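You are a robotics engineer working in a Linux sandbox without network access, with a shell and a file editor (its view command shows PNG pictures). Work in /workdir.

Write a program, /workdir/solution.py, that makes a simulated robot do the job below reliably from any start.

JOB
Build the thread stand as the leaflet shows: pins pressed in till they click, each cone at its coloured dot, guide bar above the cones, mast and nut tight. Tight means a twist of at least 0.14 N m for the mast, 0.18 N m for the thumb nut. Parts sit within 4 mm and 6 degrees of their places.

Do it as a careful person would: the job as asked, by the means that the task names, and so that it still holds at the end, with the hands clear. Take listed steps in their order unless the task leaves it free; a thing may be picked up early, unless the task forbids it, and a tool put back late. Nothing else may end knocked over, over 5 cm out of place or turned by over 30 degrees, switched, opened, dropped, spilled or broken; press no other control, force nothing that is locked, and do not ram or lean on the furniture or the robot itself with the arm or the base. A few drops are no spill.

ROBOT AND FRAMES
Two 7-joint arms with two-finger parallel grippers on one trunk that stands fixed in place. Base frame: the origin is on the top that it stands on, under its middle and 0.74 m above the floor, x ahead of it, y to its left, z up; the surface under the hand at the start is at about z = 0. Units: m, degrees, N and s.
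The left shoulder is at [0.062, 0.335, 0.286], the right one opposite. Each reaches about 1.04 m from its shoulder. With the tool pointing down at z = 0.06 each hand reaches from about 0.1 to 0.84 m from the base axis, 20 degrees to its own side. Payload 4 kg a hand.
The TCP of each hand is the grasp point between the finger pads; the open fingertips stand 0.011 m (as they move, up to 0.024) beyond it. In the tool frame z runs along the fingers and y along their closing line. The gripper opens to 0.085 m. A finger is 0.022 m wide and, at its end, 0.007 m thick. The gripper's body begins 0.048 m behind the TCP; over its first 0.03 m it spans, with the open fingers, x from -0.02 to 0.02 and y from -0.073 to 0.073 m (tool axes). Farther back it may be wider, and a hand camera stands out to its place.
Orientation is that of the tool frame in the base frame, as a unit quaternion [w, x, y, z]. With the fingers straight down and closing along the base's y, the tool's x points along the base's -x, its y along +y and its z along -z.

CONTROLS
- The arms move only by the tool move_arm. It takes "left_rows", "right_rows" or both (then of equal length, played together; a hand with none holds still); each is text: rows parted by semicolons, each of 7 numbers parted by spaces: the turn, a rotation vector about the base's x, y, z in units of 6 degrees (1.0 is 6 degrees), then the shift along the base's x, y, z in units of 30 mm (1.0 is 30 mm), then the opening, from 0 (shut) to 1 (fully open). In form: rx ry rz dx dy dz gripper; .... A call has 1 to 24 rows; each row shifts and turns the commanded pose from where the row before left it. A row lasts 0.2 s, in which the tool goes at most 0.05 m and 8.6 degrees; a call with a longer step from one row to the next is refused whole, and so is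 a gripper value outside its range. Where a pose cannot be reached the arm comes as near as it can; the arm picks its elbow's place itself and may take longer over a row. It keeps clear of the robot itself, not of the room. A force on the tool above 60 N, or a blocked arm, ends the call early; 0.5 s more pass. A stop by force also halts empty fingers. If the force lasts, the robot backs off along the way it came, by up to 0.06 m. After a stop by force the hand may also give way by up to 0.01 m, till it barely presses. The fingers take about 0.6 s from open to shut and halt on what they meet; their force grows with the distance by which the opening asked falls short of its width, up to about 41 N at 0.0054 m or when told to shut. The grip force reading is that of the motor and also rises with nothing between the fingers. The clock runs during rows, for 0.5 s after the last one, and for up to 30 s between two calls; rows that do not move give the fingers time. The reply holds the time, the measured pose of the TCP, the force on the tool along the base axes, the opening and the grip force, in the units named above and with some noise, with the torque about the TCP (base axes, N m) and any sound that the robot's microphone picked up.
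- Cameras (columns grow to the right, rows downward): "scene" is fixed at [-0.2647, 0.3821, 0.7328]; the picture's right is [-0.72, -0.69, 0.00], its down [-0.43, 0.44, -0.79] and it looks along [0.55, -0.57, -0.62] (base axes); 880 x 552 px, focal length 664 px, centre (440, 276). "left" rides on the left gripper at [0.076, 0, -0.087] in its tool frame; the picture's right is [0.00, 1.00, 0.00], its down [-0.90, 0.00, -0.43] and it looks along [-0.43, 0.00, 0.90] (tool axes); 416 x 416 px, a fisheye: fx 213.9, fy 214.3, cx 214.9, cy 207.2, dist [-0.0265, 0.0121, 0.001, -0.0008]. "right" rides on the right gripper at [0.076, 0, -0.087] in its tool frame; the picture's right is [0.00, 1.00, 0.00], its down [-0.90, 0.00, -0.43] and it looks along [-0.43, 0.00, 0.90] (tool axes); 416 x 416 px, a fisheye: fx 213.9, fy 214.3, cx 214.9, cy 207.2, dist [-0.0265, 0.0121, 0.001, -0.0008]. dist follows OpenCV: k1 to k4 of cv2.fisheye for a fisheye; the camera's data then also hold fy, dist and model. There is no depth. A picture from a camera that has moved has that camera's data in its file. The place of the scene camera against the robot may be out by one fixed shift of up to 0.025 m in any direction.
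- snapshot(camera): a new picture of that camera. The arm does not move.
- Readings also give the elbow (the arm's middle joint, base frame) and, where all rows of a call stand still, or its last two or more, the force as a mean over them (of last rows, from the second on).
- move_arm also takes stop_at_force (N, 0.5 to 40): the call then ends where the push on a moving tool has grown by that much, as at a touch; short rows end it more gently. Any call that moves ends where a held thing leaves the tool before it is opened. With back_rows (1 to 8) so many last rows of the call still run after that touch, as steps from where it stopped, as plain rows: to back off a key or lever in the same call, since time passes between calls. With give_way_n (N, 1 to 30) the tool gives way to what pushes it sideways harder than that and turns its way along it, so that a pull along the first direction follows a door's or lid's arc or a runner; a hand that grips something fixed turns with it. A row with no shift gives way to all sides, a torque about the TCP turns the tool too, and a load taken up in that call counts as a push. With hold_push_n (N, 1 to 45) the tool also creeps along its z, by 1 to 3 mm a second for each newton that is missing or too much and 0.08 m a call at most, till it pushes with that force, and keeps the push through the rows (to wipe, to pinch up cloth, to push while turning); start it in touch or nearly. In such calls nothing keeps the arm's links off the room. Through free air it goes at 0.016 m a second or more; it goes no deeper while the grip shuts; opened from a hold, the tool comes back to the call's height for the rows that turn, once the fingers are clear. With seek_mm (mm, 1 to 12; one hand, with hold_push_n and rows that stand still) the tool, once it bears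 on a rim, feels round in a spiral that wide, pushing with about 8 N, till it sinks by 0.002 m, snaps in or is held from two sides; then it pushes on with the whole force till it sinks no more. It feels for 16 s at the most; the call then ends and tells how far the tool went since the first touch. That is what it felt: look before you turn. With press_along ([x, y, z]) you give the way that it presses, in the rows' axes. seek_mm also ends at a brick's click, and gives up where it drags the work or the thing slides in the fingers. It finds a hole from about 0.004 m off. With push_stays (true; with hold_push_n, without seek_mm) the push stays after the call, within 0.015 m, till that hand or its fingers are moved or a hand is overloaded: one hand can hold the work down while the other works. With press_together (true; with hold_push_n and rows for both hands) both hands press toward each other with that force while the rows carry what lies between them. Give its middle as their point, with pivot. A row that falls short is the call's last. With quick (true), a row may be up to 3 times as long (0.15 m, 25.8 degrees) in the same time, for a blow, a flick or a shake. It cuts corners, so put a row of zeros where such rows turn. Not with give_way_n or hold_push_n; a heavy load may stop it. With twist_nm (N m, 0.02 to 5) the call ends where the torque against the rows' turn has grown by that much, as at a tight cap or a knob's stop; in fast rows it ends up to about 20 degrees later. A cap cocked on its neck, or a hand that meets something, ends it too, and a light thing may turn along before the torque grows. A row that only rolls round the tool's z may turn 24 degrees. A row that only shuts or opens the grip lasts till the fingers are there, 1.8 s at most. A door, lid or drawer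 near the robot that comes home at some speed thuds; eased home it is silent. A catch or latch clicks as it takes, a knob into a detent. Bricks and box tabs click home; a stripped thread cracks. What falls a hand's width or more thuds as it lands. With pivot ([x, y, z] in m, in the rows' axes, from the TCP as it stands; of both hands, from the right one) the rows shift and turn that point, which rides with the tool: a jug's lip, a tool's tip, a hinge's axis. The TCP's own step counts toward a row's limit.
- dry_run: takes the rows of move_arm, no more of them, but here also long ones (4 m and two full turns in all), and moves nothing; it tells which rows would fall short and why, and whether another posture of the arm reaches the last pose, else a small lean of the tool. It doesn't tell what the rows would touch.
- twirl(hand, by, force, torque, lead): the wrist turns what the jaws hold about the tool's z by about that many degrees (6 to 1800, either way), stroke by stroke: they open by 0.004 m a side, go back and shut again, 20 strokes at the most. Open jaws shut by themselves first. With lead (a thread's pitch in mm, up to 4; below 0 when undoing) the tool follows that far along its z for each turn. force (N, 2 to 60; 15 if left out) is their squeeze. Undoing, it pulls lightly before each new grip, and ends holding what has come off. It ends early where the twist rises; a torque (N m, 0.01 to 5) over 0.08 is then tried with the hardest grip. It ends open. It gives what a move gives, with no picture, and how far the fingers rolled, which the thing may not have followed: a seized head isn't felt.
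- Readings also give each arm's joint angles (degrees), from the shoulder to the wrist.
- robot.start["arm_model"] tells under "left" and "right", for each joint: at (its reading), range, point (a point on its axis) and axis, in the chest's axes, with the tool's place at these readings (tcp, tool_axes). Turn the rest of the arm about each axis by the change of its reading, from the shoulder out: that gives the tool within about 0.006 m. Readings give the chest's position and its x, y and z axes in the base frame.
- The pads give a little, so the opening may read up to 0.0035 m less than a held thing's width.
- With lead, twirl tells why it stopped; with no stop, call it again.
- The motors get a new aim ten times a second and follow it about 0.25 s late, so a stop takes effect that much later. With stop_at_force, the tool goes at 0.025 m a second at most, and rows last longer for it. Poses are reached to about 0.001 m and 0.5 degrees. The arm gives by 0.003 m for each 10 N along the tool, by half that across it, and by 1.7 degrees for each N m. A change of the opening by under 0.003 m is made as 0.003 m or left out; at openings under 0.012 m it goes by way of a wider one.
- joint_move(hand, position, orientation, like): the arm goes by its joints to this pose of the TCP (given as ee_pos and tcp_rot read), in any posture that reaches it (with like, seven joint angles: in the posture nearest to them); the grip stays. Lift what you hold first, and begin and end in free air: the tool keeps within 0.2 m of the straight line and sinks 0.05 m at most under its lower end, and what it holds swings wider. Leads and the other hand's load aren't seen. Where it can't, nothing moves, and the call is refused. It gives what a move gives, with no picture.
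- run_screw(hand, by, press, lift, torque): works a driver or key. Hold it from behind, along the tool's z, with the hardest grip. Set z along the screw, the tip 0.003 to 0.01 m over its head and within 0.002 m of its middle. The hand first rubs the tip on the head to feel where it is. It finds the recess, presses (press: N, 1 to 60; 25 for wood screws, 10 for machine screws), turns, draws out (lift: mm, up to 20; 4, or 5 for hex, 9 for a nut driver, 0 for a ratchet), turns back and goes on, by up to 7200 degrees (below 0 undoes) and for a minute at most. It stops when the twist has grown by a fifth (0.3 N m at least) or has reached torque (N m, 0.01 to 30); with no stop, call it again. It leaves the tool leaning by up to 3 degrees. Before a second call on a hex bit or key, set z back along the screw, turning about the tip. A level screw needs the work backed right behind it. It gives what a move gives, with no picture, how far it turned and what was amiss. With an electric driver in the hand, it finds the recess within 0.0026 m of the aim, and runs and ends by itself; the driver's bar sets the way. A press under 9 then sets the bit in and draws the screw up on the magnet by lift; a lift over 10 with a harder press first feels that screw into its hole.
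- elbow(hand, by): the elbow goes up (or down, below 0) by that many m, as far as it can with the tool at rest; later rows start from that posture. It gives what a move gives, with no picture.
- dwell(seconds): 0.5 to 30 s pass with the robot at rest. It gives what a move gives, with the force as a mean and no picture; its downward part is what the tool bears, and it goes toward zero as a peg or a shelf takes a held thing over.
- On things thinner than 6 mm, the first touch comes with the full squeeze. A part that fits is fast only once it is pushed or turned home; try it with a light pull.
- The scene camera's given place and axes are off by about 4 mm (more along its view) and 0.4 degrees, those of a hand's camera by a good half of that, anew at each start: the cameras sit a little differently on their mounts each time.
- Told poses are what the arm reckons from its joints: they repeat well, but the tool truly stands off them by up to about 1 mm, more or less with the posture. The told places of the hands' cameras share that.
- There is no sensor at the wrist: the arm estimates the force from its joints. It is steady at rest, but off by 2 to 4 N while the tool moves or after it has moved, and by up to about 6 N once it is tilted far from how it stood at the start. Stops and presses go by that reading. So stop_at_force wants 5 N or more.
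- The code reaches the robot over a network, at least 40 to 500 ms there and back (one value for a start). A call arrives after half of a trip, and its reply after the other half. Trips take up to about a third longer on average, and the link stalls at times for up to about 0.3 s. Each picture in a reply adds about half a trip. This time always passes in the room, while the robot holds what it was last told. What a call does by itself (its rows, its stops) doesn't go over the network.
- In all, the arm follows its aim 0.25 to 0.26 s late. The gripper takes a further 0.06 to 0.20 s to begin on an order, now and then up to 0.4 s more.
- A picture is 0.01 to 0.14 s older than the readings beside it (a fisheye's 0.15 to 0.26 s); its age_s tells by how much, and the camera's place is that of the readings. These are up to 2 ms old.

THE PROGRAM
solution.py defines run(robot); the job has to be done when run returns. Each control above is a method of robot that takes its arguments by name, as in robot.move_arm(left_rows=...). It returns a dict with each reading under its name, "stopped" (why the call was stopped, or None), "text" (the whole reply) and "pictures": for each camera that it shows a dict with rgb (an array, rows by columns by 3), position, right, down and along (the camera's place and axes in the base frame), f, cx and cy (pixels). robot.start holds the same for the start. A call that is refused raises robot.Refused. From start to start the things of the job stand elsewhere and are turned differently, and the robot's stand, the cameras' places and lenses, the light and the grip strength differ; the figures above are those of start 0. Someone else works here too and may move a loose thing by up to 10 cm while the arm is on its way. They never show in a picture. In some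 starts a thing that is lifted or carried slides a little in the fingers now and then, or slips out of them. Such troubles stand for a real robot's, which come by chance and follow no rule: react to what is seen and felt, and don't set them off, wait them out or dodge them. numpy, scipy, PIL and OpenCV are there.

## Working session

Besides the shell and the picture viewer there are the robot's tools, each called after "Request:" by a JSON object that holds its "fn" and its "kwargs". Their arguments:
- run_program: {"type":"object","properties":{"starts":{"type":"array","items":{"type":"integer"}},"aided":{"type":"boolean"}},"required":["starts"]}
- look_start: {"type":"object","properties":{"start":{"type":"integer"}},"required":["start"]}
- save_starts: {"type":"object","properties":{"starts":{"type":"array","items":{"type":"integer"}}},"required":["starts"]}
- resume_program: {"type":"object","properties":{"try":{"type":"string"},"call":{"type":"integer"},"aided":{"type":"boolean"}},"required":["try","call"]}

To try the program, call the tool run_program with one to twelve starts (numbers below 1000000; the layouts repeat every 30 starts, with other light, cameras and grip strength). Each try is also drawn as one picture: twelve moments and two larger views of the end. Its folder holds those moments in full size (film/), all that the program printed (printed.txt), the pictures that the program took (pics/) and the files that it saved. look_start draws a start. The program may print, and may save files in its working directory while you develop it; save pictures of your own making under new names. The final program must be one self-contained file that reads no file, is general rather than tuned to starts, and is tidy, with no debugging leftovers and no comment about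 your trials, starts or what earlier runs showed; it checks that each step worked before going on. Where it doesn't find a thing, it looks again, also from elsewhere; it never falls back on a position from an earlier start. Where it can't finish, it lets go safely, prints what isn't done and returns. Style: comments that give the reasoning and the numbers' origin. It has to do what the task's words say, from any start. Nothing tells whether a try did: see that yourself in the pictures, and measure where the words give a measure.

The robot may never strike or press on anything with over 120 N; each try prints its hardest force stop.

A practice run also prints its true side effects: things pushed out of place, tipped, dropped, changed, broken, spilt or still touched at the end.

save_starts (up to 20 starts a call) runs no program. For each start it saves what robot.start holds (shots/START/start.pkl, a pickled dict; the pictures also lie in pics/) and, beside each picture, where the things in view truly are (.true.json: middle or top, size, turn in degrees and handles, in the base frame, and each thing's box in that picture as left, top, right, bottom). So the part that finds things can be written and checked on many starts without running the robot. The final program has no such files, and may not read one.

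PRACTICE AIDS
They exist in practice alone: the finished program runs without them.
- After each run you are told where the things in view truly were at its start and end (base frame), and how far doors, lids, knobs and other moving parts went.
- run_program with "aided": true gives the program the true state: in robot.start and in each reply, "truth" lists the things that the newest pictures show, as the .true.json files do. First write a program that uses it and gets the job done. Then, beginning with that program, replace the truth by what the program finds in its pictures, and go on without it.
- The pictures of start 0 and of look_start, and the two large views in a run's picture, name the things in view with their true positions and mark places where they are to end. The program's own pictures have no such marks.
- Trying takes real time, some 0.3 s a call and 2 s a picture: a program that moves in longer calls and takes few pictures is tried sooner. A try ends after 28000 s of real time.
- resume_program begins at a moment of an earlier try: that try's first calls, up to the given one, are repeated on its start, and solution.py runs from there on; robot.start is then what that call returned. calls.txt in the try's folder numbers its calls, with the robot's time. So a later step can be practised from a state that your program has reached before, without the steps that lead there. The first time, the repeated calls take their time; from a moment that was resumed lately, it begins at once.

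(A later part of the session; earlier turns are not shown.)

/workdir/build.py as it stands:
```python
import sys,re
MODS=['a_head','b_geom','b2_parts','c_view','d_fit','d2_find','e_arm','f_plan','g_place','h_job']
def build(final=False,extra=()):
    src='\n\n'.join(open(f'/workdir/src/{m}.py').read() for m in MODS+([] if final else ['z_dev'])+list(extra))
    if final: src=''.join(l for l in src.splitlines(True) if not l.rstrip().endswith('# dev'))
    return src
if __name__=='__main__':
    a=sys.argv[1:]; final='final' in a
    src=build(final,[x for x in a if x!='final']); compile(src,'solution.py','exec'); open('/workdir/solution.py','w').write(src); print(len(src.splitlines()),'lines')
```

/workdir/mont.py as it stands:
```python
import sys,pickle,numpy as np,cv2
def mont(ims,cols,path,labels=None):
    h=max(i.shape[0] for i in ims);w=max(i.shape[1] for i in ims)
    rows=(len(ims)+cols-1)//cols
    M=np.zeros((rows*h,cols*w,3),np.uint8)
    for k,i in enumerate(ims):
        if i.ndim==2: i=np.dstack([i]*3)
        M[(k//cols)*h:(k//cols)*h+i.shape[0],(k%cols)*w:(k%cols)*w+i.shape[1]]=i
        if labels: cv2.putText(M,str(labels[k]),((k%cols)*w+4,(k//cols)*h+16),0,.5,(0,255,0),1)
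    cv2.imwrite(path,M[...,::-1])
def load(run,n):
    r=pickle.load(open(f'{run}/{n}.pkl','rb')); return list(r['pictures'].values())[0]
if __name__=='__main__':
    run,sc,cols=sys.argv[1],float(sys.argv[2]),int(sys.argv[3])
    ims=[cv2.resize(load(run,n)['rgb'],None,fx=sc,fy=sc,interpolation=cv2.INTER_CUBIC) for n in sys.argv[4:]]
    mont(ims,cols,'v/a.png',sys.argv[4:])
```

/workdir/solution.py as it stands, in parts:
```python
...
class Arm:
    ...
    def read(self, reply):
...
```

```bash
cd /workdir && python3 build.py final && cmp solution.py tools/solution_038.py && ls runs | sed 's/.*start//' | sort -n | uniq | tr '\n' ' '; cat ends.py
```

```text
2444 lines
0 1 2 3 4 5 8 13 15 22 23 28 36 37 39 40 41 42 44 45 46 52 53 60 61 62 63 64 65 66 67 68 69 70 71 72 73 74 75 76 77 78 79 80 81 82 83 84 85 86 87 88 89 90 91 92 93 94 95 96 97 98 99 100 101 102 103 104 105 106 107 108 109 110 111 112 113 114 115 116 117 118 119 120 121 122 123 124 125 126 136 137 139 141 144 146 149 import glob,cv2,os,sys,numpy as np
from mont import mont
ims=[];lab=[]
for d in sorted(glob.glob(f'runs/{sys.argv[1]}_*')):
    im=cv2.imread(sorted(glob.glob(d+'/film/*.png'))[-1])[...,::-1]; f=im.astype(int)
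    m=np.uint8((f[...,2]>f[...,1]+15)&(f[...,0]>f[...,1]+10)); m[:int(.27*len(m))]=0; m=cv2.dilate(m,np.ones((15,15),np.uint8))
    n,_,st,c=cv2.connectedComponentsWithStats(m); i=1+st[1:,4].argmax(); x,y=st[i,0]+st[i,2]/2,st[i,1]+st[i,3]/2-len(m)*.03; s=2.0*880/im.shape[1]*0.72
    ims.append(cv2.warpAffine(im,np.array([[s,0,220-s*x],[0,s,140-s*y]]),(440,280),flags=cv2.INTER_CUBIC)); lab.append(d[-3:])
while len(ims)%3: ims.append(ims[0]*0); lab.append('')
mont(ims,3,'v/a.png',lab)
```

Request:
{"fn": "run_program", "kwargs": {"starts": [127,128,129,130,131,132,133,134,135,138]}}

```text
start 127: the program ran to its end; ended at 1693 s after 846 calls; force stops 0; side effects: none; picture: runs/039_start127/film.png
truly, at the start (base frame, m): thread stand base middle [0.178, 0.008, 0.015], turned -94.0 degrees; cone seat middle [0.157, 0.257, 0.007], turned -27.0 degrees; thread cone middle [0.31, -0.412, 0.031], turned -23.0 degrees; spool cap middle [0.289, -0.05, 0.008], turned 96.0 degrees; cone seat middle [0.443, 0.286, 0.007], turned 54.0 degrees; thread cone middle [0.314, -0.16, 0.031], turned 77.0 degrees; spool cap middle [0.182, 0.319, 0.008], turned -179.0 degrees; cone seat middle [0.318, 0.142, 0.007], turned -27.0 degrees; thread cone middle [0.317, -0.252, 0.031], turned 176.0 degrees; spool cap middle [0.457, 0.186, 0.008], turned -96.0 degrees; cone seat middle [0.369, 0.311, 0.007], turned 4.0 degrees; thread cone middle [0.196, -0.25, 0.031], turned -69.0 degrees; spool cap middle [0.251, 0.229, 0.008], turned 130.0 degrees; guide bar middle [0.373, -0.055, 0.006], turned 89.0 degrees; mast middle [0.451, -0.173, 0.098], turned -176.0 degrees; spool pin middle [0.443, 0.099, 0.053], turned 176.0 degrees
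truly, at the end (base frame, m): thread stand base middle [0.178, 0.008, 0.015], turned -94.0 degrees; cone seat middle [0.169, -0.114, 0.023], turned -32.0 degrees; thread cone middle [0.185, 0.13, 0.06], turned -27.0 degrees; spool cap middle [0.182, 0.061, 0.099], turned 68.0 degrees; cone seat middle [0.181, 0.06, 0.023], turned 163.0 degrees; thread cone middle [0.181, 0.06, 0.06], turned 113.0 degrees; spool cap middle [0.169, -0.114, 0.099], turned -115.0 degrees; cone seat middle [0.173, -0.044, 0.023], turned -44.0 degrees; thread cone middle [0.174, -0.044, 0.06], turned -140.0 degrees; spool cap middle [0.174, -0.044, 0.099], turned -105.0 degrees; cone seat middle [0.186, 0.129, 0.023], turned 54.0 degrees; thread cone middle [0.169, -0.115, 0.06], turned -60.0 degrees; spool cap middle [0.186, 0.129, 0.099], turned 131.0 degrees; guide bar middle [0.178, 0.008, 0.172], turned 86.0 degrees; mast middle [0.178, 0.008, 0.102], turned -119.0 degrees; spool pin middle [0.169, -0.114, 0.065], turned 172.0 degrees
yellow cone at socket 2: the cone is no longer where it was
The thread stand is built.

start 128: the program ran to its end; ended at 1719 s after 789 calls; force stops 0; side effects: none; picture: runs/039_start128/film.png
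truly, at the start (base frame, m): thread stand base middle [0.253, -0.173, 0.015], turned -88.0 degrees; cone seat middle [0.182, 0.028, 0.007], turned -90.0 degrees; thread cone middle [0.382, -0.547, 0.031], turned 34.0 degrees; spool cap middle [0.377, 0.071, 0.008], turned 4.0 degrees; cone seat middle [0.223, 0.112, 0.007], turned -139.0 degrees; thread cone middle [0.244, -0.398, 0.031], turned -40.0 degrees; spool cap middle [0.054, 0.083, 0.008], turned 17.0 degrees; cone seat middle [0.312, 0.033, 0.007], turned 164.0 degrees; thread cone middle [0.272, -0.491, 0.031], turned -83.0 degrees; spool cap middle [0.095, -0.161, 0.008], turned -130.0 degrees; cone seat middle [0.009, -0.114, 0.007], turned 130.0 degrees; thread cone middle [0.141, -0.451, 0.031], turned -175.0 degrees; spool cap middle [0.154, -0.132, 0.008], turned 146.0 degrees; guide bar middle [0.332, -0.246, 0.006], turned -92.0 degrees; mast middle [0.401, -0.333, 0.098], turned -178.0 degrees; spool pin middle [0.421, -0.104, 0.053], turned -179.0 degrees
truly, at the end (base frame, m): thread stand base middle [0.253, -0.173, 0.015], turned -88.0 degrees; cone seat middle [0.258, -0.295, 0.023], turned -171.0 degrees; thread cone middle [0.249, -0.051, 0.06], turned -148.0 degrees; spool cap middle [0.251, -0.12, 0.099], turned -31.0 degrees; cone seat middle [0.255, -0.224, 0.023], turned -87.0 degrees; thread cone middle [0.251, -0.121, 0.06], turned 88.0 degrees; spool cap middle [0.259, -0.295, 0.099], turned 19.0 degrees; cone seat middle [0.249, -0.051, 0.023], turned 166.0 degrees; thread cone middle [0.256, -0.225, 0.06], turned -135.0 degrees; spool cap middle [0.248, -0.051, 0.099], turned -91.0 degrees; cone seat middle [0.252, -0.12, 0.023], turned 157.0 degrees; thread cone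 middle [0.259, -0.294, 0.06], turned -172.0 degrees; spool cap middle [0.255, -0.225, 0.099], turned 179.0 degrees; guide bar middle [0.254, -0.173, 0.172], turned -88.0 degrees; mast middle [0.253, -0.173, 0.102], turned -151.0 degrees; spool pin middle [0.255, -0.225, 0.065], turned 178.0 degrees
The thread stand is built.

start 129: the program ran to its end; ended at 2321 s after 980 calls; force stops 0; side effects: none; picture: runs/039_start129/film.png
truly, at the start (base frame, m): thread stand base middle [0.297, -0.188, 0.015], turned -89.0 degrees; cone seat middle [0.113, 0.106, 0.007], turned -146.0 degrees; thread cone middle [0.368, -0.486, 0.031], turned 91.0 degrees; spool cap middle [0.101, -0.025, 0.008], turned -144.0 degrees; cone seat middle [0.237, 0.092, 0.007], turned -103.0 degrees; thread cone middle [0.303, -0.387, 0.031], turned -88.0 degrees; spool cap middle [0.421, 0.043, 0.008], turned -139.0 degrees; cone seat middle [0.264, 0.016, 0.007], turned -154.0 degrees; thread cone middle [0.434, -0.443, 0.031], turned -118.0 degrees; spool cap middle [0.189, -0.271, 0.008], turned -149.0 degrees; cone seat middle [0.196, -0.146, 0.007], turned 25.0 degrees; thread cone middle [0.183, -0.5, 0.031], turned -53.0 degrees; spool cap middle [0.319, 0.126, 0.008], turned 53.0 degrees; guide bar middle [0.382, -0.27, 0.006], turned -90.0 degrees; mast middle [0.459, -0.325, 0.098], turned -179.0 degrees; spool pin middle [0.453, -0.083, 0.053], turned 174.0 degrees
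truly, at the end (base frame, m): thread stand base middle [0.297, -0.189, 0.015], turned -89.0 degrees; cone seat middle [0.298, -0.241, 0.023], turned -155.0 degrees; thread cone middle [0.297, -0.067, 0.06], turned 127.0 degrees; spool cap middle [0.296, -0.066, 0.099], turned 161.0 degrees; cone seat middle [0.297, -0.137, 0.023], turned 176.0 degrees; thread cone middle [0.297, -0.137, 0.06], turned 11.0 degrees; spool cap middle [0.297, -0.137, 0.099], turned -176.0 degrees; cone seat middle [0.299, -0.311, 0.023], turned 123.0 degrees; thread cone middle [0.299, -0.242, 0.06], turned -44.0 degrees; spool cap middle [0.299, -0.312, 0.099], turned -155.0 degrees; cone seat middle [0.297, -0.067, 0.023], turned 35.0 degrees; thread cone middle [0.299, -0.312, 0.06], turned -41.0 degrees; spool cap middle [0.299, -0.241, 0.099], turned 53.0 degrees; guide bar middle [0.298, -0.189, 0.172], turned -88.0 degrees; mast middle [0.297, -0.189, 0.102], turned -177.0 degrees; spool pin middle [0.298, -0.241, 0.064], turned 171.0 degrees
seat at socket 3: the seat is no longer where it was
yellow cone at socket 2: the part slipped out of the fingers
green cone at socket 3: the part slipped out of the fingers
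cap at socket 4: the cap is no longer where it was
The thread stand is built.

start 130: the program ran to its end; ended at 1641 s after 779 calls; force stops 0; side effects: none; picture: runs/039_start130/film.png
truly, at the start (base frame, m): thread stand base middle [0.245, -0.135, 0.015], turned -90.0 degrees; cone seat middle [0.182, 0.079, 0.007], turned -97.0 degrees; thread cone middle [0.199, -0.523, 0.031], turned 57.0 degrees; spool cap middle [0.316, 0.179, 0.008], turned 155.0 degrees; cone seat middle [0.112, 0.026, 0.007], turned 174.0 degrees; thread cone middle [0.144, -0.297, 0.031], turned -107.0 degrees; spool cap middle [0.256, 0.058, 0.008], turned -176.0 degrees; cone seat middle [0.062, 0.129, 0.007], turned -175.0 degrees; thread cone middle [0.334, -0.423, 0.031], turned 9.0 degrees; spool cap middle [0.326, 0.007, 0.008], turned -178.0 degrees; cone seat middle [0.24, 0.181, 0.007], turned 141.0 degrees; thread cone middle [0.104, -0.433, 0.031], turned -57.0 degrees; spool cap middle [0.118, -0.073, 0.008], turned 123.0 degrees; guide bar middle [0.334, -0.24, 0.006], turned -90.0 degrees; mast middle [0.408, -0.256, 0.098], turned 171.0 degrees; spool pin middle [0.429, 0.012, 0.053], turned 171.0 degrees
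truly, at the end (base frame, m): thread stand base middle [0.245, -0.135, 0.015], turned -90.0 degrees; cone seat middle [0.246, -0.013, 0.023], turned -72.0 degrees; thread cone middle [0.244, -0.013, 0.06], turned -128.0 degrees; spool cap middle [0.245, -0.258, 0.099], turned 167.0 degrees; cone seat middle [0.246, -0.083, 0.023], turned 169.0 degrees; thread cone middle [0.245, -0.084, 0.06], turned -47.0 degrees; spool cap middle [0.245, -0.084, 0.099], turned 153.0 degrees; cone seat middle [0.244, -0.257, 0.023], turned 119.0 degrees; thread cone middle [0.244, -0.187, 0.06], turned 70.0 degrees; spool cap middle [0.245, -0.188, 0.099], turned 130.0 degrees; cone seat middle [0.244, -0.187, 0.023], turned 176.0 degrees; thread cone middle [0.245, -0.258, 0.06], turned -28.0 degrees; spool cap middle [0.245, -0.013, 0.099], turned 159.0 degrees; guide bar middle [0.244, -0.136, 0.172], turned -88.0 degrees; mast middle [0.245, -0.135, 0.102], turned -121.0 degrees; thumb nut middle [0.245, -0.135, 0.186], turned 130.0 degrees
The thread stand is built.

start 131: the program ran to its end; ended at 1700 s after 786 calls; force stops 0; side effects: none; picture: runs/039_start131/film.png
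truly, at the start (base frame, m): thread stand base middle [0.24, -0.036, 0.015], turned -87.0 degrees; cone seat middle [0.103, -0.001, 0.007], turned -82.0 degrees; thread cone middle [0.285, -0.455, 0.031], turned 48.0 degrees; spool cap middle [0.405, 0.2, 0.008], turned 142.0 degrees; cone seat middle [0.179, 0.279, 0.007], turned 5.0 degrees; thread cone middle [0.23, -0.266, 0.031], turned 136.0 degrees; spool cap middle [0.22, 0.214, 0.008], turned -77.0 degrees; cone seat middle [0.016, 0.227, 0.007], turned 131.0 degrees; thread cone middle [0.416, -0.344, 0.031], turned 75.0 degrees; spool cap middle [0.096, 0.151, 0.008], turned 127.0 degrees; cone seat middle [0.329, 0.225, 0.007], turned 170.0 degrees; thread cone middle [0.313, -0.344, 0.031], turned -53.0 degrees; spool cap middle [0.346, 0.054, 0.008], turned -65.0 degrees; guide bar middle [0.344, -0.141, 0.006], turned -90.0 degrees; mast middle [0.414, -0.186, 0.098], turned -179.0 degrees; spool pin middle [0.429, 0.05, 0.053], turned 177.0 degrees
truly, at the end (base frame, m): thread stand base middle [0.24, -0.036, 0.015], turned -87.0 degrees; cone seat middle [0.246, -0.159, 0.023], turned -133.0 degrees; thread cone middle [0.232, 0.086, 0.06], turned 44.0 degrees; spool cap middle [0.246, -0.159, 0.099], turned 60.0 degrees; cone seat middle [0.237, 0.015, 0.023], turned 32.0 degrees; thread cone middle [0.237, 0.015, 0.06], turned 126.0 degrees; spool cap middle [0.233, 0.086, 0.099], turned -110.0 degrees; cone seat middle [0.233, 0.085, 0.023], turned -172.0 degrees; thread cone middle [0.242, -0.089, 0.06], turned 156.0 degrees; spool cap middle [0.243, -0.089, 0.099], turned 125.0 degrees; cone seat middle [0.242, -0.089, 0.023], turned -162.0 degrees; thread cone middle [0.246, -0.159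, 0.06], turned -8.0 degrees; spool cap middle [0.237, 0.016, 0.099], turned -41.0 degrees; guide bar middle [0.239, -0.035, 0.172], turned -88.0 degrees; mast middle [0.24, -0.036, 0.102], turned -144.0 degrees; spool pin middle [0.246, -0.158, 0.064], turned 176.0 degrees
The thread stand is built.

start 132: the program ran to its end; ended at 1522 s after 790 calls; force stops 0; side effects: none; picture: runs/039_start132/film.png
truly, at the start (base frame, m): thread stand base middle [0.269, -0.185, 0.015], turned -89.0 degrees; cone seat middle [0.126, 0.006, 0.007], turned -94.0 degrees; thread cone middle [0.25, -0.54, 0.031], turned 74.0 degrees; spool cap middle [0.163, -0.146, 0.008], turned 134.0 degrees; cone seat middle [0.159, 0.091, 0.007], turned 49.0 degrees; thread cone middle [0.155, -0.385, 0.031], turned 127.0 degrees; spool cap middle [0.228, 0.04, 0.008], turned 1.0 degrees; cone seat middle [0.304, 0.069, 0.007], turned 180.0 degrees; thread cone middle [0.437, -0.441, 0.031], turned 2.0 degrees; spool cap middle [0.401, -0.164, 0.008], turned 170.0 degrees; cone seat middle [0.429, 0.102, 0.007], turned -67.0 degrees; thread cone middle [0.417, -0.509, 0.031], turned 118.0 degrees; spool cap middle [0.093, -0.153, 0.008], turned 38.0 degrees; guide bar middle [0.35, -0.262, 0.006], turned -92.0 degrees; mast middle [0.455, -0.338, 0.098], turned -176.0 degrees; spool pin middle [0.481, -0.083, 0.053], turned 175.0 degrees
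truly, at the end (base frame, m): thread stand base middle [0.268, -0.186, 0.015], turned -89.0 degrees; cone seat middle [0.27, -0.308, 0.023], turned -130.0 degrees; thread cone middle [0.265, -0.063, 0.06], turned 124.0 degrees; spool cap middle [0.266, -0.064, 0.099], turned 136.0 degrees; cone seat middle [0.266, -0.063, 0.023], turned -136.0 degrees; thread cone middle [0.267, -0.134, 0.06], turned -112.0 degrees; spool cap middle [0.269, -0.238, 0.099], turned 8.0 degrees; cone seat middle [0.269, -0.238, 0.023], turned -119.0 degrees; thread cone middle [0.27, -0.238, 0.06], turned 87.0 degrees; spool cap middle [0.267, -0.134, 0.099], turned -153.0 degrees; cone seat middle [0.267, -0.134, 0.023], turned -109.0 degrees; thread cone middle [0.271, -0.309, 0.06], turned 23.0 degrees; spool cap middle [0.27, -0.308, 0.099], turned 110.0 degrees; guide bar middle [0.268, -0.186, 0.172], turned -89.0 degrees; mast middle [0.268, -0.186, 0.102], turned -176.0 degrees; spool pin middle [0.269, -0.238, 0.064], turned 170.0 degrees
The thread stand is built.

start 133: the program ran to its end; ended at 2149 s after 920 calls; force stops 0; side effects: none; picture: runs/039_start133/film.png
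truly, at the start (base frame, m): thread stand base middle [0.151, -0.131, 0.015], turned 91.0 degrees; cone seat middle [0.094, 0.111, 0.007], turned -71.0 degrees; thread cone middle [0.28, -0.59, 0.031], turned -174.0 degrees; spool cap middle [0.425, 0.189, 0.008], turned 104.0 degrees; cone seat middle [0.107, 0.212, 0.007], turned -70.0 degrees; thread cone middle [0.149, -0.392, 0.031], turned -8.0 degrees; spool cap middle [0.181, 0.071, 0.008], turned 150.0 degrees; cone seat middle [0.29, -0.004, 0.007], turned -77.0 degrees; thread cone middle [0.22, -0.333, 0.031], turned -46.0 degrees; spool cap middle [0.408, 0.065, 0.008], turned 116.0 degrees; cone seat middle [0.353, 0.176, 0.007], turned 56.0 degrees; thread cone middle [0.337, -0.385, 0.031], turned 42.0 degrees; spool cap middle [0.276, -0.123, 0.008], turned -38.0 degrees; guide bar middle [0.346, -0.192, 0.006], turned -90.0 degrees; mast middle [0.409, -0.292, 0.098], turned 178.0 degrees; spool pin middle [0.419, -0.041, 0.053], turned 174.0 degrees
truly, at the end (base frame, m): thread stand base middle [0.151, -0.131, 0.015], turned 91.0 degrees; cone seat middle [0.153, -0.253, 0.023], turned -37.0 degrees; thread cone middle [0.153, -0.254, 0.06], turned -161.0 degrees; spool cap middle [0.153, -0.253, 0.099], turned 58.0 degrees; cone seat middle [0.15, -0.009, 0.023], turned -21.0 degrees; thread cone middle [0.152, -0.184, 0.06], turned 11.0 degrees; spool cap middle [0.149, -0.009, 0.099], turned 150.0 degrees; cone seat middle [0.153, -0.183, 0.023], turned -106.0 degrees; thread cone middle [0.151, -0.079, 0.06], turned -58.0 degrees; spool cap middle [0.152, -0.183, 0.099], turned 110.0 degrees; cone seat middle [0.151, -0.08, 0.023], turned 21.0 degrees; thread cone middle [0.149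, -0.009, 0.06], turned -66.0 degrees; spool cap middle [0.15, -0.079, 0.099], turned -38.0 degrees; guide bar middle [0.152, -0.131, 0.172], turned -87.0 degrees; mast middle [0.151, -0.131, 0.102], turned -120.0 degrees; spool pin middle [0.152, -0.183, 0.065], turned 94.0 degrees
blue cone at socket 4: the part slipped out of the fingers
blue cone at socket 4: the part slipped out of the fingers
The thread stand is built.

start 134: the program ran to its end; ended at 1549 s after 806 calls; force stops 0; side effects: none; picture: runs/039_start134/film.png
truly, at the start (base frame, m): thread stand base middle [0.295, -0.185, 0.015], turned -90.0 degrees; cone seat middle [0.152, -0.09, 0.007], turned -94.0 degrees; thread cone middle [0.441, -0.548, 0.031], turned -57.0 degrees; spool cap middle [0.105, 0.068, 0.008], turned -131.0 degrees; cone seat middle [0.244, 0.106, 0.007], turned 23.0 degrees; thread cone middle [0.169, -0.327, 0.031], turned 130.0 degrees; spool cap middle [0.099, 0.134, 0.008], turned 92.0 degrees; cone seat middle [0.075, -0.08, 0.007], turned -53.0 degrees; thread cone middle [0.271, -0.421, 0.031], turned 1.0 degrees; spool cap middle [0.421, 0.043, 0.008], turned 64.0 degrees; cone seat middle [0.226, 0.019, 0.007], turned 95.0 degrees; thread cone middle [0.436, -0.397, 0.031], turned 114.0 degrees; spool cap middle [0.163, -0.235, 0.008], turned -35.0 degrees; guide bar middle [0.382, -0.27, 0.006], turned -90.0 degrees; mast middle [0.467, -0.297, 0.098], turned -174.0 degrees; spool pin middle [0.47, -0.062, 0.053], turned 169.0 degrees
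truly, at the end (base frame, m): thread stand base middle [0.295, -0.185, 0.015], turned -90.0 degrees; cone seat middle [0.295, -0.064, 0.023], turned -59.0 degrees; thread cone middle [0.295, -0.065, 0.06], turned -9.0 degrees; spool cap middle [0.294, -0.064, 0.099], turned -130.0 degrees; cone seat middle [0.295, -0.238, 0.023], turned 72.0 degrees; thread cone middle [0.295, -0.134, 0.06], turned -164.0 degrees; spool cap middle [0.295, -0.238, 0.099], turned 92.0 degrees; cone seat middle [0.295, -0.308, 0.023], turned -94.0 degrees; thread cone middle [0.295, -0.239, 0.06], turned -59.0 degrees; spool cap middle [0.295, -0.133, 0.099], turned 63.0 degrees; cone seat middle [0.295, -0.134, 0.023], turned 47.0 degrees; thread cone middle [0.295, -0.309, 0.06], turned 84.0 degrees; spool cap middle [0.295, -0.308, 0.099], turned -7.0 degrees; guide bar middle [0.295, -0.186, 0.172], turned -89.0 degrees; mast middle [0.295, -0.185, 0.102], turned -171.0 degrees; thumb nut middle [0.295, -0.185, 0.186], turned -88.0 degrees
The thread stand is built.

start 135: the program ran to its end; ended at 2219 s after 955 calls; force stops 0; side effects: none; picture: runs/039_start135/film.png
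truly, at the start (base frame, m): thread stand base middle [0.245, -0.235, 0.015], turned -90.0 degrees; cone seat middle [0.129, -0.237, 0.007], turned 85.0 degrees; thread cone middle [0.401, -0.666, 0.031], turned 145.0 degrees; spool cap middle [0.154, -0.139, 0.008], turned 82.0 degrees; cone seat middle [0.071, -0.153, 0.007], turned -69.0 degrees; thread cone middle [0.089, -0.434, 0.031], turned -117.0 degrees; spool cap middle [0.298, 0.068, 0.008], turned -136.0 degrees; cone seat middle [0.21, 0.006, 0.007], turned -53.0 degrees; thread cone middle [0.405, -0.503, 0.031], turned 26.0 degrees; spool cap middle [0.421, 0.02, 0.008], turned -97.0 degrees; cone seat middle [0.124, 0.081, 0.007], turned 4.0 degrees; thread cone middle [0.253, -0.462, 0.031], turned -120.0 degrees; spool cap middle [0.118, -0.08, 0.008], turned -16.0 degrees; guide bar middle [0.315, -0.261, 0.006], turned -90.0 degrees; mast middle [0.401, -0.393, 0.098], turned -166.0 degrees; spool pin middle [0.429, -0.152, 0.053], turned 171.0 degrees
truly, at the end (base frame, m): thread stand base middle [0.245, -0.235, 0.015], turned -90.0 degrees; cone seat middle [0.246, -0.112, 0.023], turned 91.0 degrees; thread cone middle [0.245, -0.113, 0.06], turned 145.0 degrees; spool cap middle [0.245, -0.358, 0.099], turned 80.0 degrees; cone seat middle [0.245, -0.184, 0.023], turned -57.0 degrees; thread cone middle [0.245, -0.184, 0.06], turned 45.0 degrees; spool cap middle [0.245, -0.184, 0.099], turned -111.0 degrees; cone seat middle [0.245, -0.358, 0.023], turned -88.0 degrees; thread cone middle [0.245, -0.287, 0.06], turned 115.0 degrees; spool cap middle [0.245, -0.288, 0.099], turned -172.0 degrees; cone seat middle [0.245, -0.288, 0.023], turned 22.0 degrees; thread cone middle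 [0.246, -0.358, 0.06], turned 43.0 degrees; spool cap middle [0.245, -0.114, 0.099], turned 7.0 degrees; guide bar middle [0.245, -0.235, 0.172], turned -88.0 degrees; mast middle [0.245, -0.235, 0.102], turned -119.0 degrees; spool pin middle [0.245, -0.183, 0.065], turned 141.0 degrees
pin at socket 1: the part slipped out of the fingers
pin at socket 1: it is not in its socket
blue cone at socket 4: the part slipped out of the fingers
The thread stand is built.

start 138: the program ran to its end; ended at 1987 s after 879 calls; force stops 0; side effects: none; picture: runs/039_start138/film.png
truly, at the start (base frame, m): thread stand base middle [0.235, -0.195, 0.015], turned -92.0 degrees; cone seat middle [0.104, -0.219, 0.007], turned 51.0 degrees; thread cone middle [0.401, -0.596, 0.031], turned 130.0 degrees; spool cap middle [0.363, 0.094, 0.008], turned -91.0 degrees; cone seat middle [0.249, 0.126, 0.007], turned 17.0 degrees; thread cone middle [0.174, -0.452, 0.031], turned -59.0 degrees; spool cap middle [0.265, 0.059, 0.008], turned 115.0 degrees; cone seat middle [0.126, 0.121, 0.007], turned 29.0 degrees; thread cone middle [0.407, -0.478, 0.031], turned -40.0 degrees; spool cap middle [0.1, -0.027, 0.008], turned 26.0 degrees; cone seat middle [0.327, -0.003, 0.007], turned 90.0 degrees; thread cone middle [0.273, -0.529, 0.031], turned 44.0 degrees; spool cap middle [0.487, 0.131, 0.008], turned 35.0 degrees; guide bar middle [0.324, -0.262, 0.006], turned -89.0 degrees; mast middle [0.405, -0.342, 0.098], turned -170.0 degrees; spool pin middle [0.413, -0.102, 0.053], turned 175.0 degrees
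truly, at the end (base frame, m): thread stand base middle [0.235, -0.195, 0.015], turned -92.0 degrees; cone seat middle [0.237, -0.144, 0.023], turned -5.0 degrees; thread cone middle [0.24, -0.072, 0.06], turned -120.0 degrees; spool cap middle [0.233, -0.248, 0.099], turned -57.0 degrees; cone seat middle [0.239, -0.074, 0.023], turned -147.0 degrees; thread cone middle [0.237, -0.143, 0.06], turned 47.0 degrees; spool cap middle [0.237, -0.143, 0.099], turned 41.0 degrees; cone seat middle [0.231, -0.318, 0.023], turned 27.0 degrees; thread cone middle [0.233, -0.248, 0.06], turned 8.0 degrees; spool cap middle [0.231, -0.318, 0.099], turned 73.0 degrees; cone seat middle [0.233, -0.247, 0.023], turned 123.0 degrees; thread cone middle [0.23, -0.318, 0.06], turned 96.0 degrees; spool cap middle [0.24, -0.074, 0.099], turned 27.0 degrees; guide bar middle [0.234, -0.196, 0.172], turned -93.0 degrees; mast middle [0.235, -0.195, 0.102], turned -128.0 degrees; spool pin middle [0.237, -0.143, 0.065], turned 173.0 degrees
green cone at socket 3: the part slipped out of the fingers
The thread stand is built.
```

```bash
cd /workdir && python3 ends.py 039; ls runs/039_start127 runs/039_start127/film; ls runs/039_start127/pics | sort -n | tail -8
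```

```text
runs/039_start127:
calls.txt
film
film.png
pics
printed.txt
solution.py

runs/039_start127/film:
00_0s.png
01_57s.png
02_94s.png
03_153s.png
04_229s.png
05_412s.png
06_573s.png
07_787s.png
08_1025s.png
09_1263s.png
10_1493s.png
11_1693s.png
885_right.json
885_right.png
896_right.json
896_right.png
899_right.json
899_right.png
902_right.json
902_right.png
```

View /workdir/v/a.png

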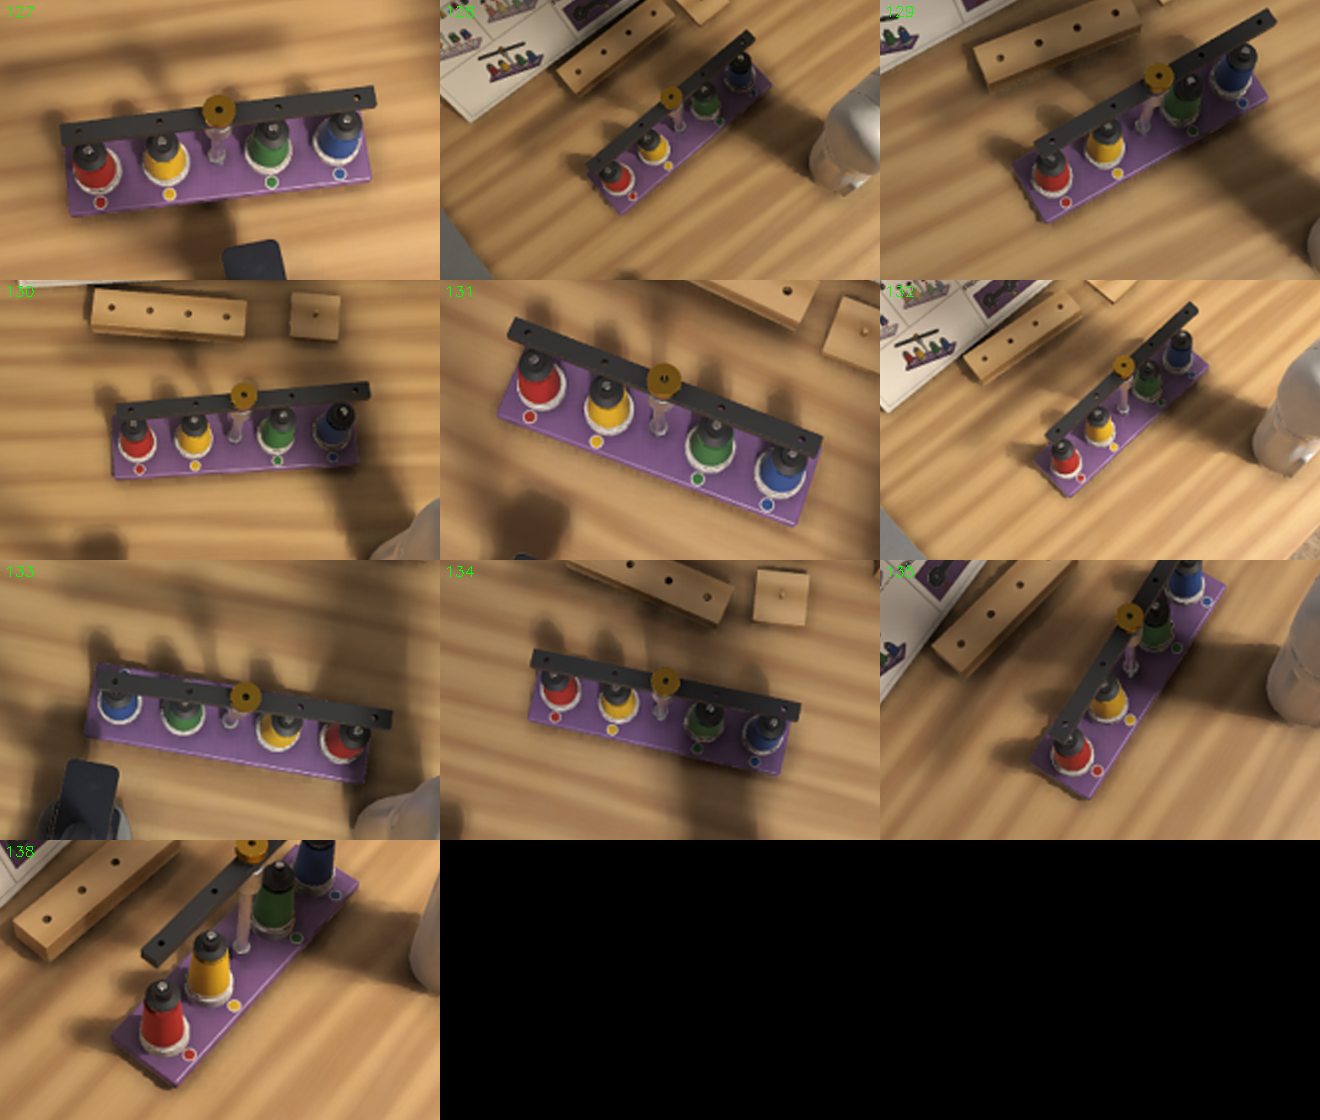

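```bash
cd /workdir && python3 - <<'E'
import glob,cv2,os
from mont import mont
fs=sorted(glob.glob('runs/039_start133/pics/*.png'),key=lambda f:int(os.path.basename(f).split('_')[0]))[-3:]
mont([cv2.resize(cv2.imread(f)[...,::-1],(560,560),interpolation=cv2.INTER_CUBIC) for f in fs],3,'v/a.png',[os.path.basename(f) for f in fs])
E
for d in runs/039_*; do echo "$d: $(cat $d/printed.txt | tr '\n' '|')"; done; cmp solution.py runs/039_start127/solution.py && echo same
```

```text
runs/039_start127: yellow cone at socket 2: the cone is no longer where it was|The thread stand is built.|
runs/039_start128: The thread stand is built.|
runs/039_start129: seat at socket 3: the seat is no longer where it was|yellow cone at socket 2: the part slipped out of the fingers|green cone at socket 3: the part slipped out of the fingers|cap at socket 4: the cap is no longer where it was|The thread stand is built.|
runs/039_start130: The thread stand is built.|
runs/039_start131: The thread stand is built.|
runs/039_start132: The thread stand is built.|
runs/039_start133: blue cone at socket 4: the part slipped out of the fingers|blue cone at socket 4: the part slipped out of the fingers|The thread stand is built.|
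runs/039_start134: The thread stand is built.|
runs/039_start135: pin at socket 1: the part slipped out of the fingers|pin at socket 1: it is not in its socket|blue cone at socket 4: the part slipped out of the fingers|The thread stand is built.|
runs/039_start138: green cone at socket 3: the part slipped out of the fingers|The thread stand is built.|
same
```

View /workdir/v/a.png

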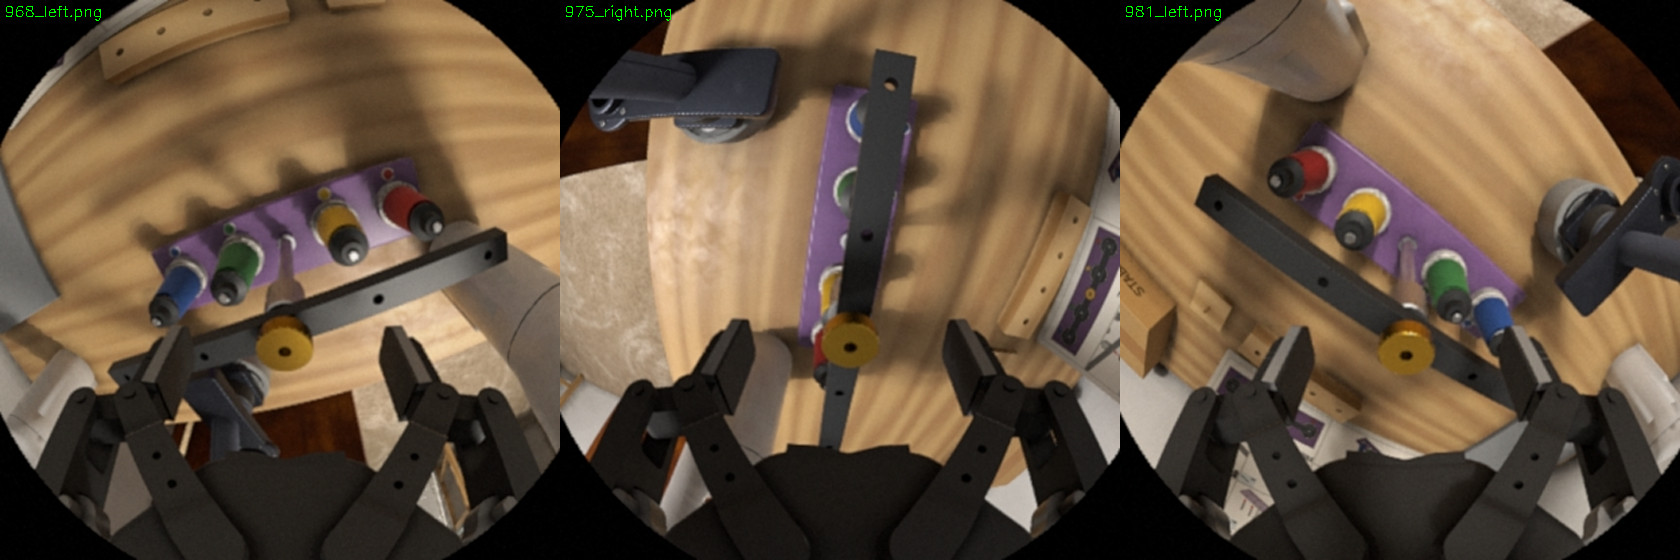

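```bash
cd /workdir && cmp solution.py tools/solution_038.py && python3 -c "import ast;ast.parse(open('solution.py').read())" && grep -nE "^(import|from) " solution.py; echo --; grep -nE "# dev|dbg|truth|open\(|pickle|imread|imwrite|np\.load|time\.sleep" solution.py; echo --; grep -nE "print\(" solution.py; echo --; grep -niE "(#|\"\"\").*\b(trial|trials|start [0-9]|starts|runs?|earlier|practice|tested|todo)\b" solution.py; awk 'length>120' solution.py | wc -l
```

```text
6:import itertools
7:import re
8:from collections import Counter
9:from contextlib import suppress
10:from dataclasses import dataclass, field, replace
11:from functools import cached_property, reduce
13:import cv2
14:import numpy as np
15:from scipy.optimize import least_squares
16:from scipy.spatial.transform import Rotation
--
--
2417:                print(f'{step or "survey"}: {failure}')
2436:            print('The thread stand is built.')
2439:            print(f'Stopped: {trouble}. Not done: {left or "all steps"}.')
--
1572:    # Tightening turns the last joint toward its end on the arm's own side: it starts well short of that.
0
```

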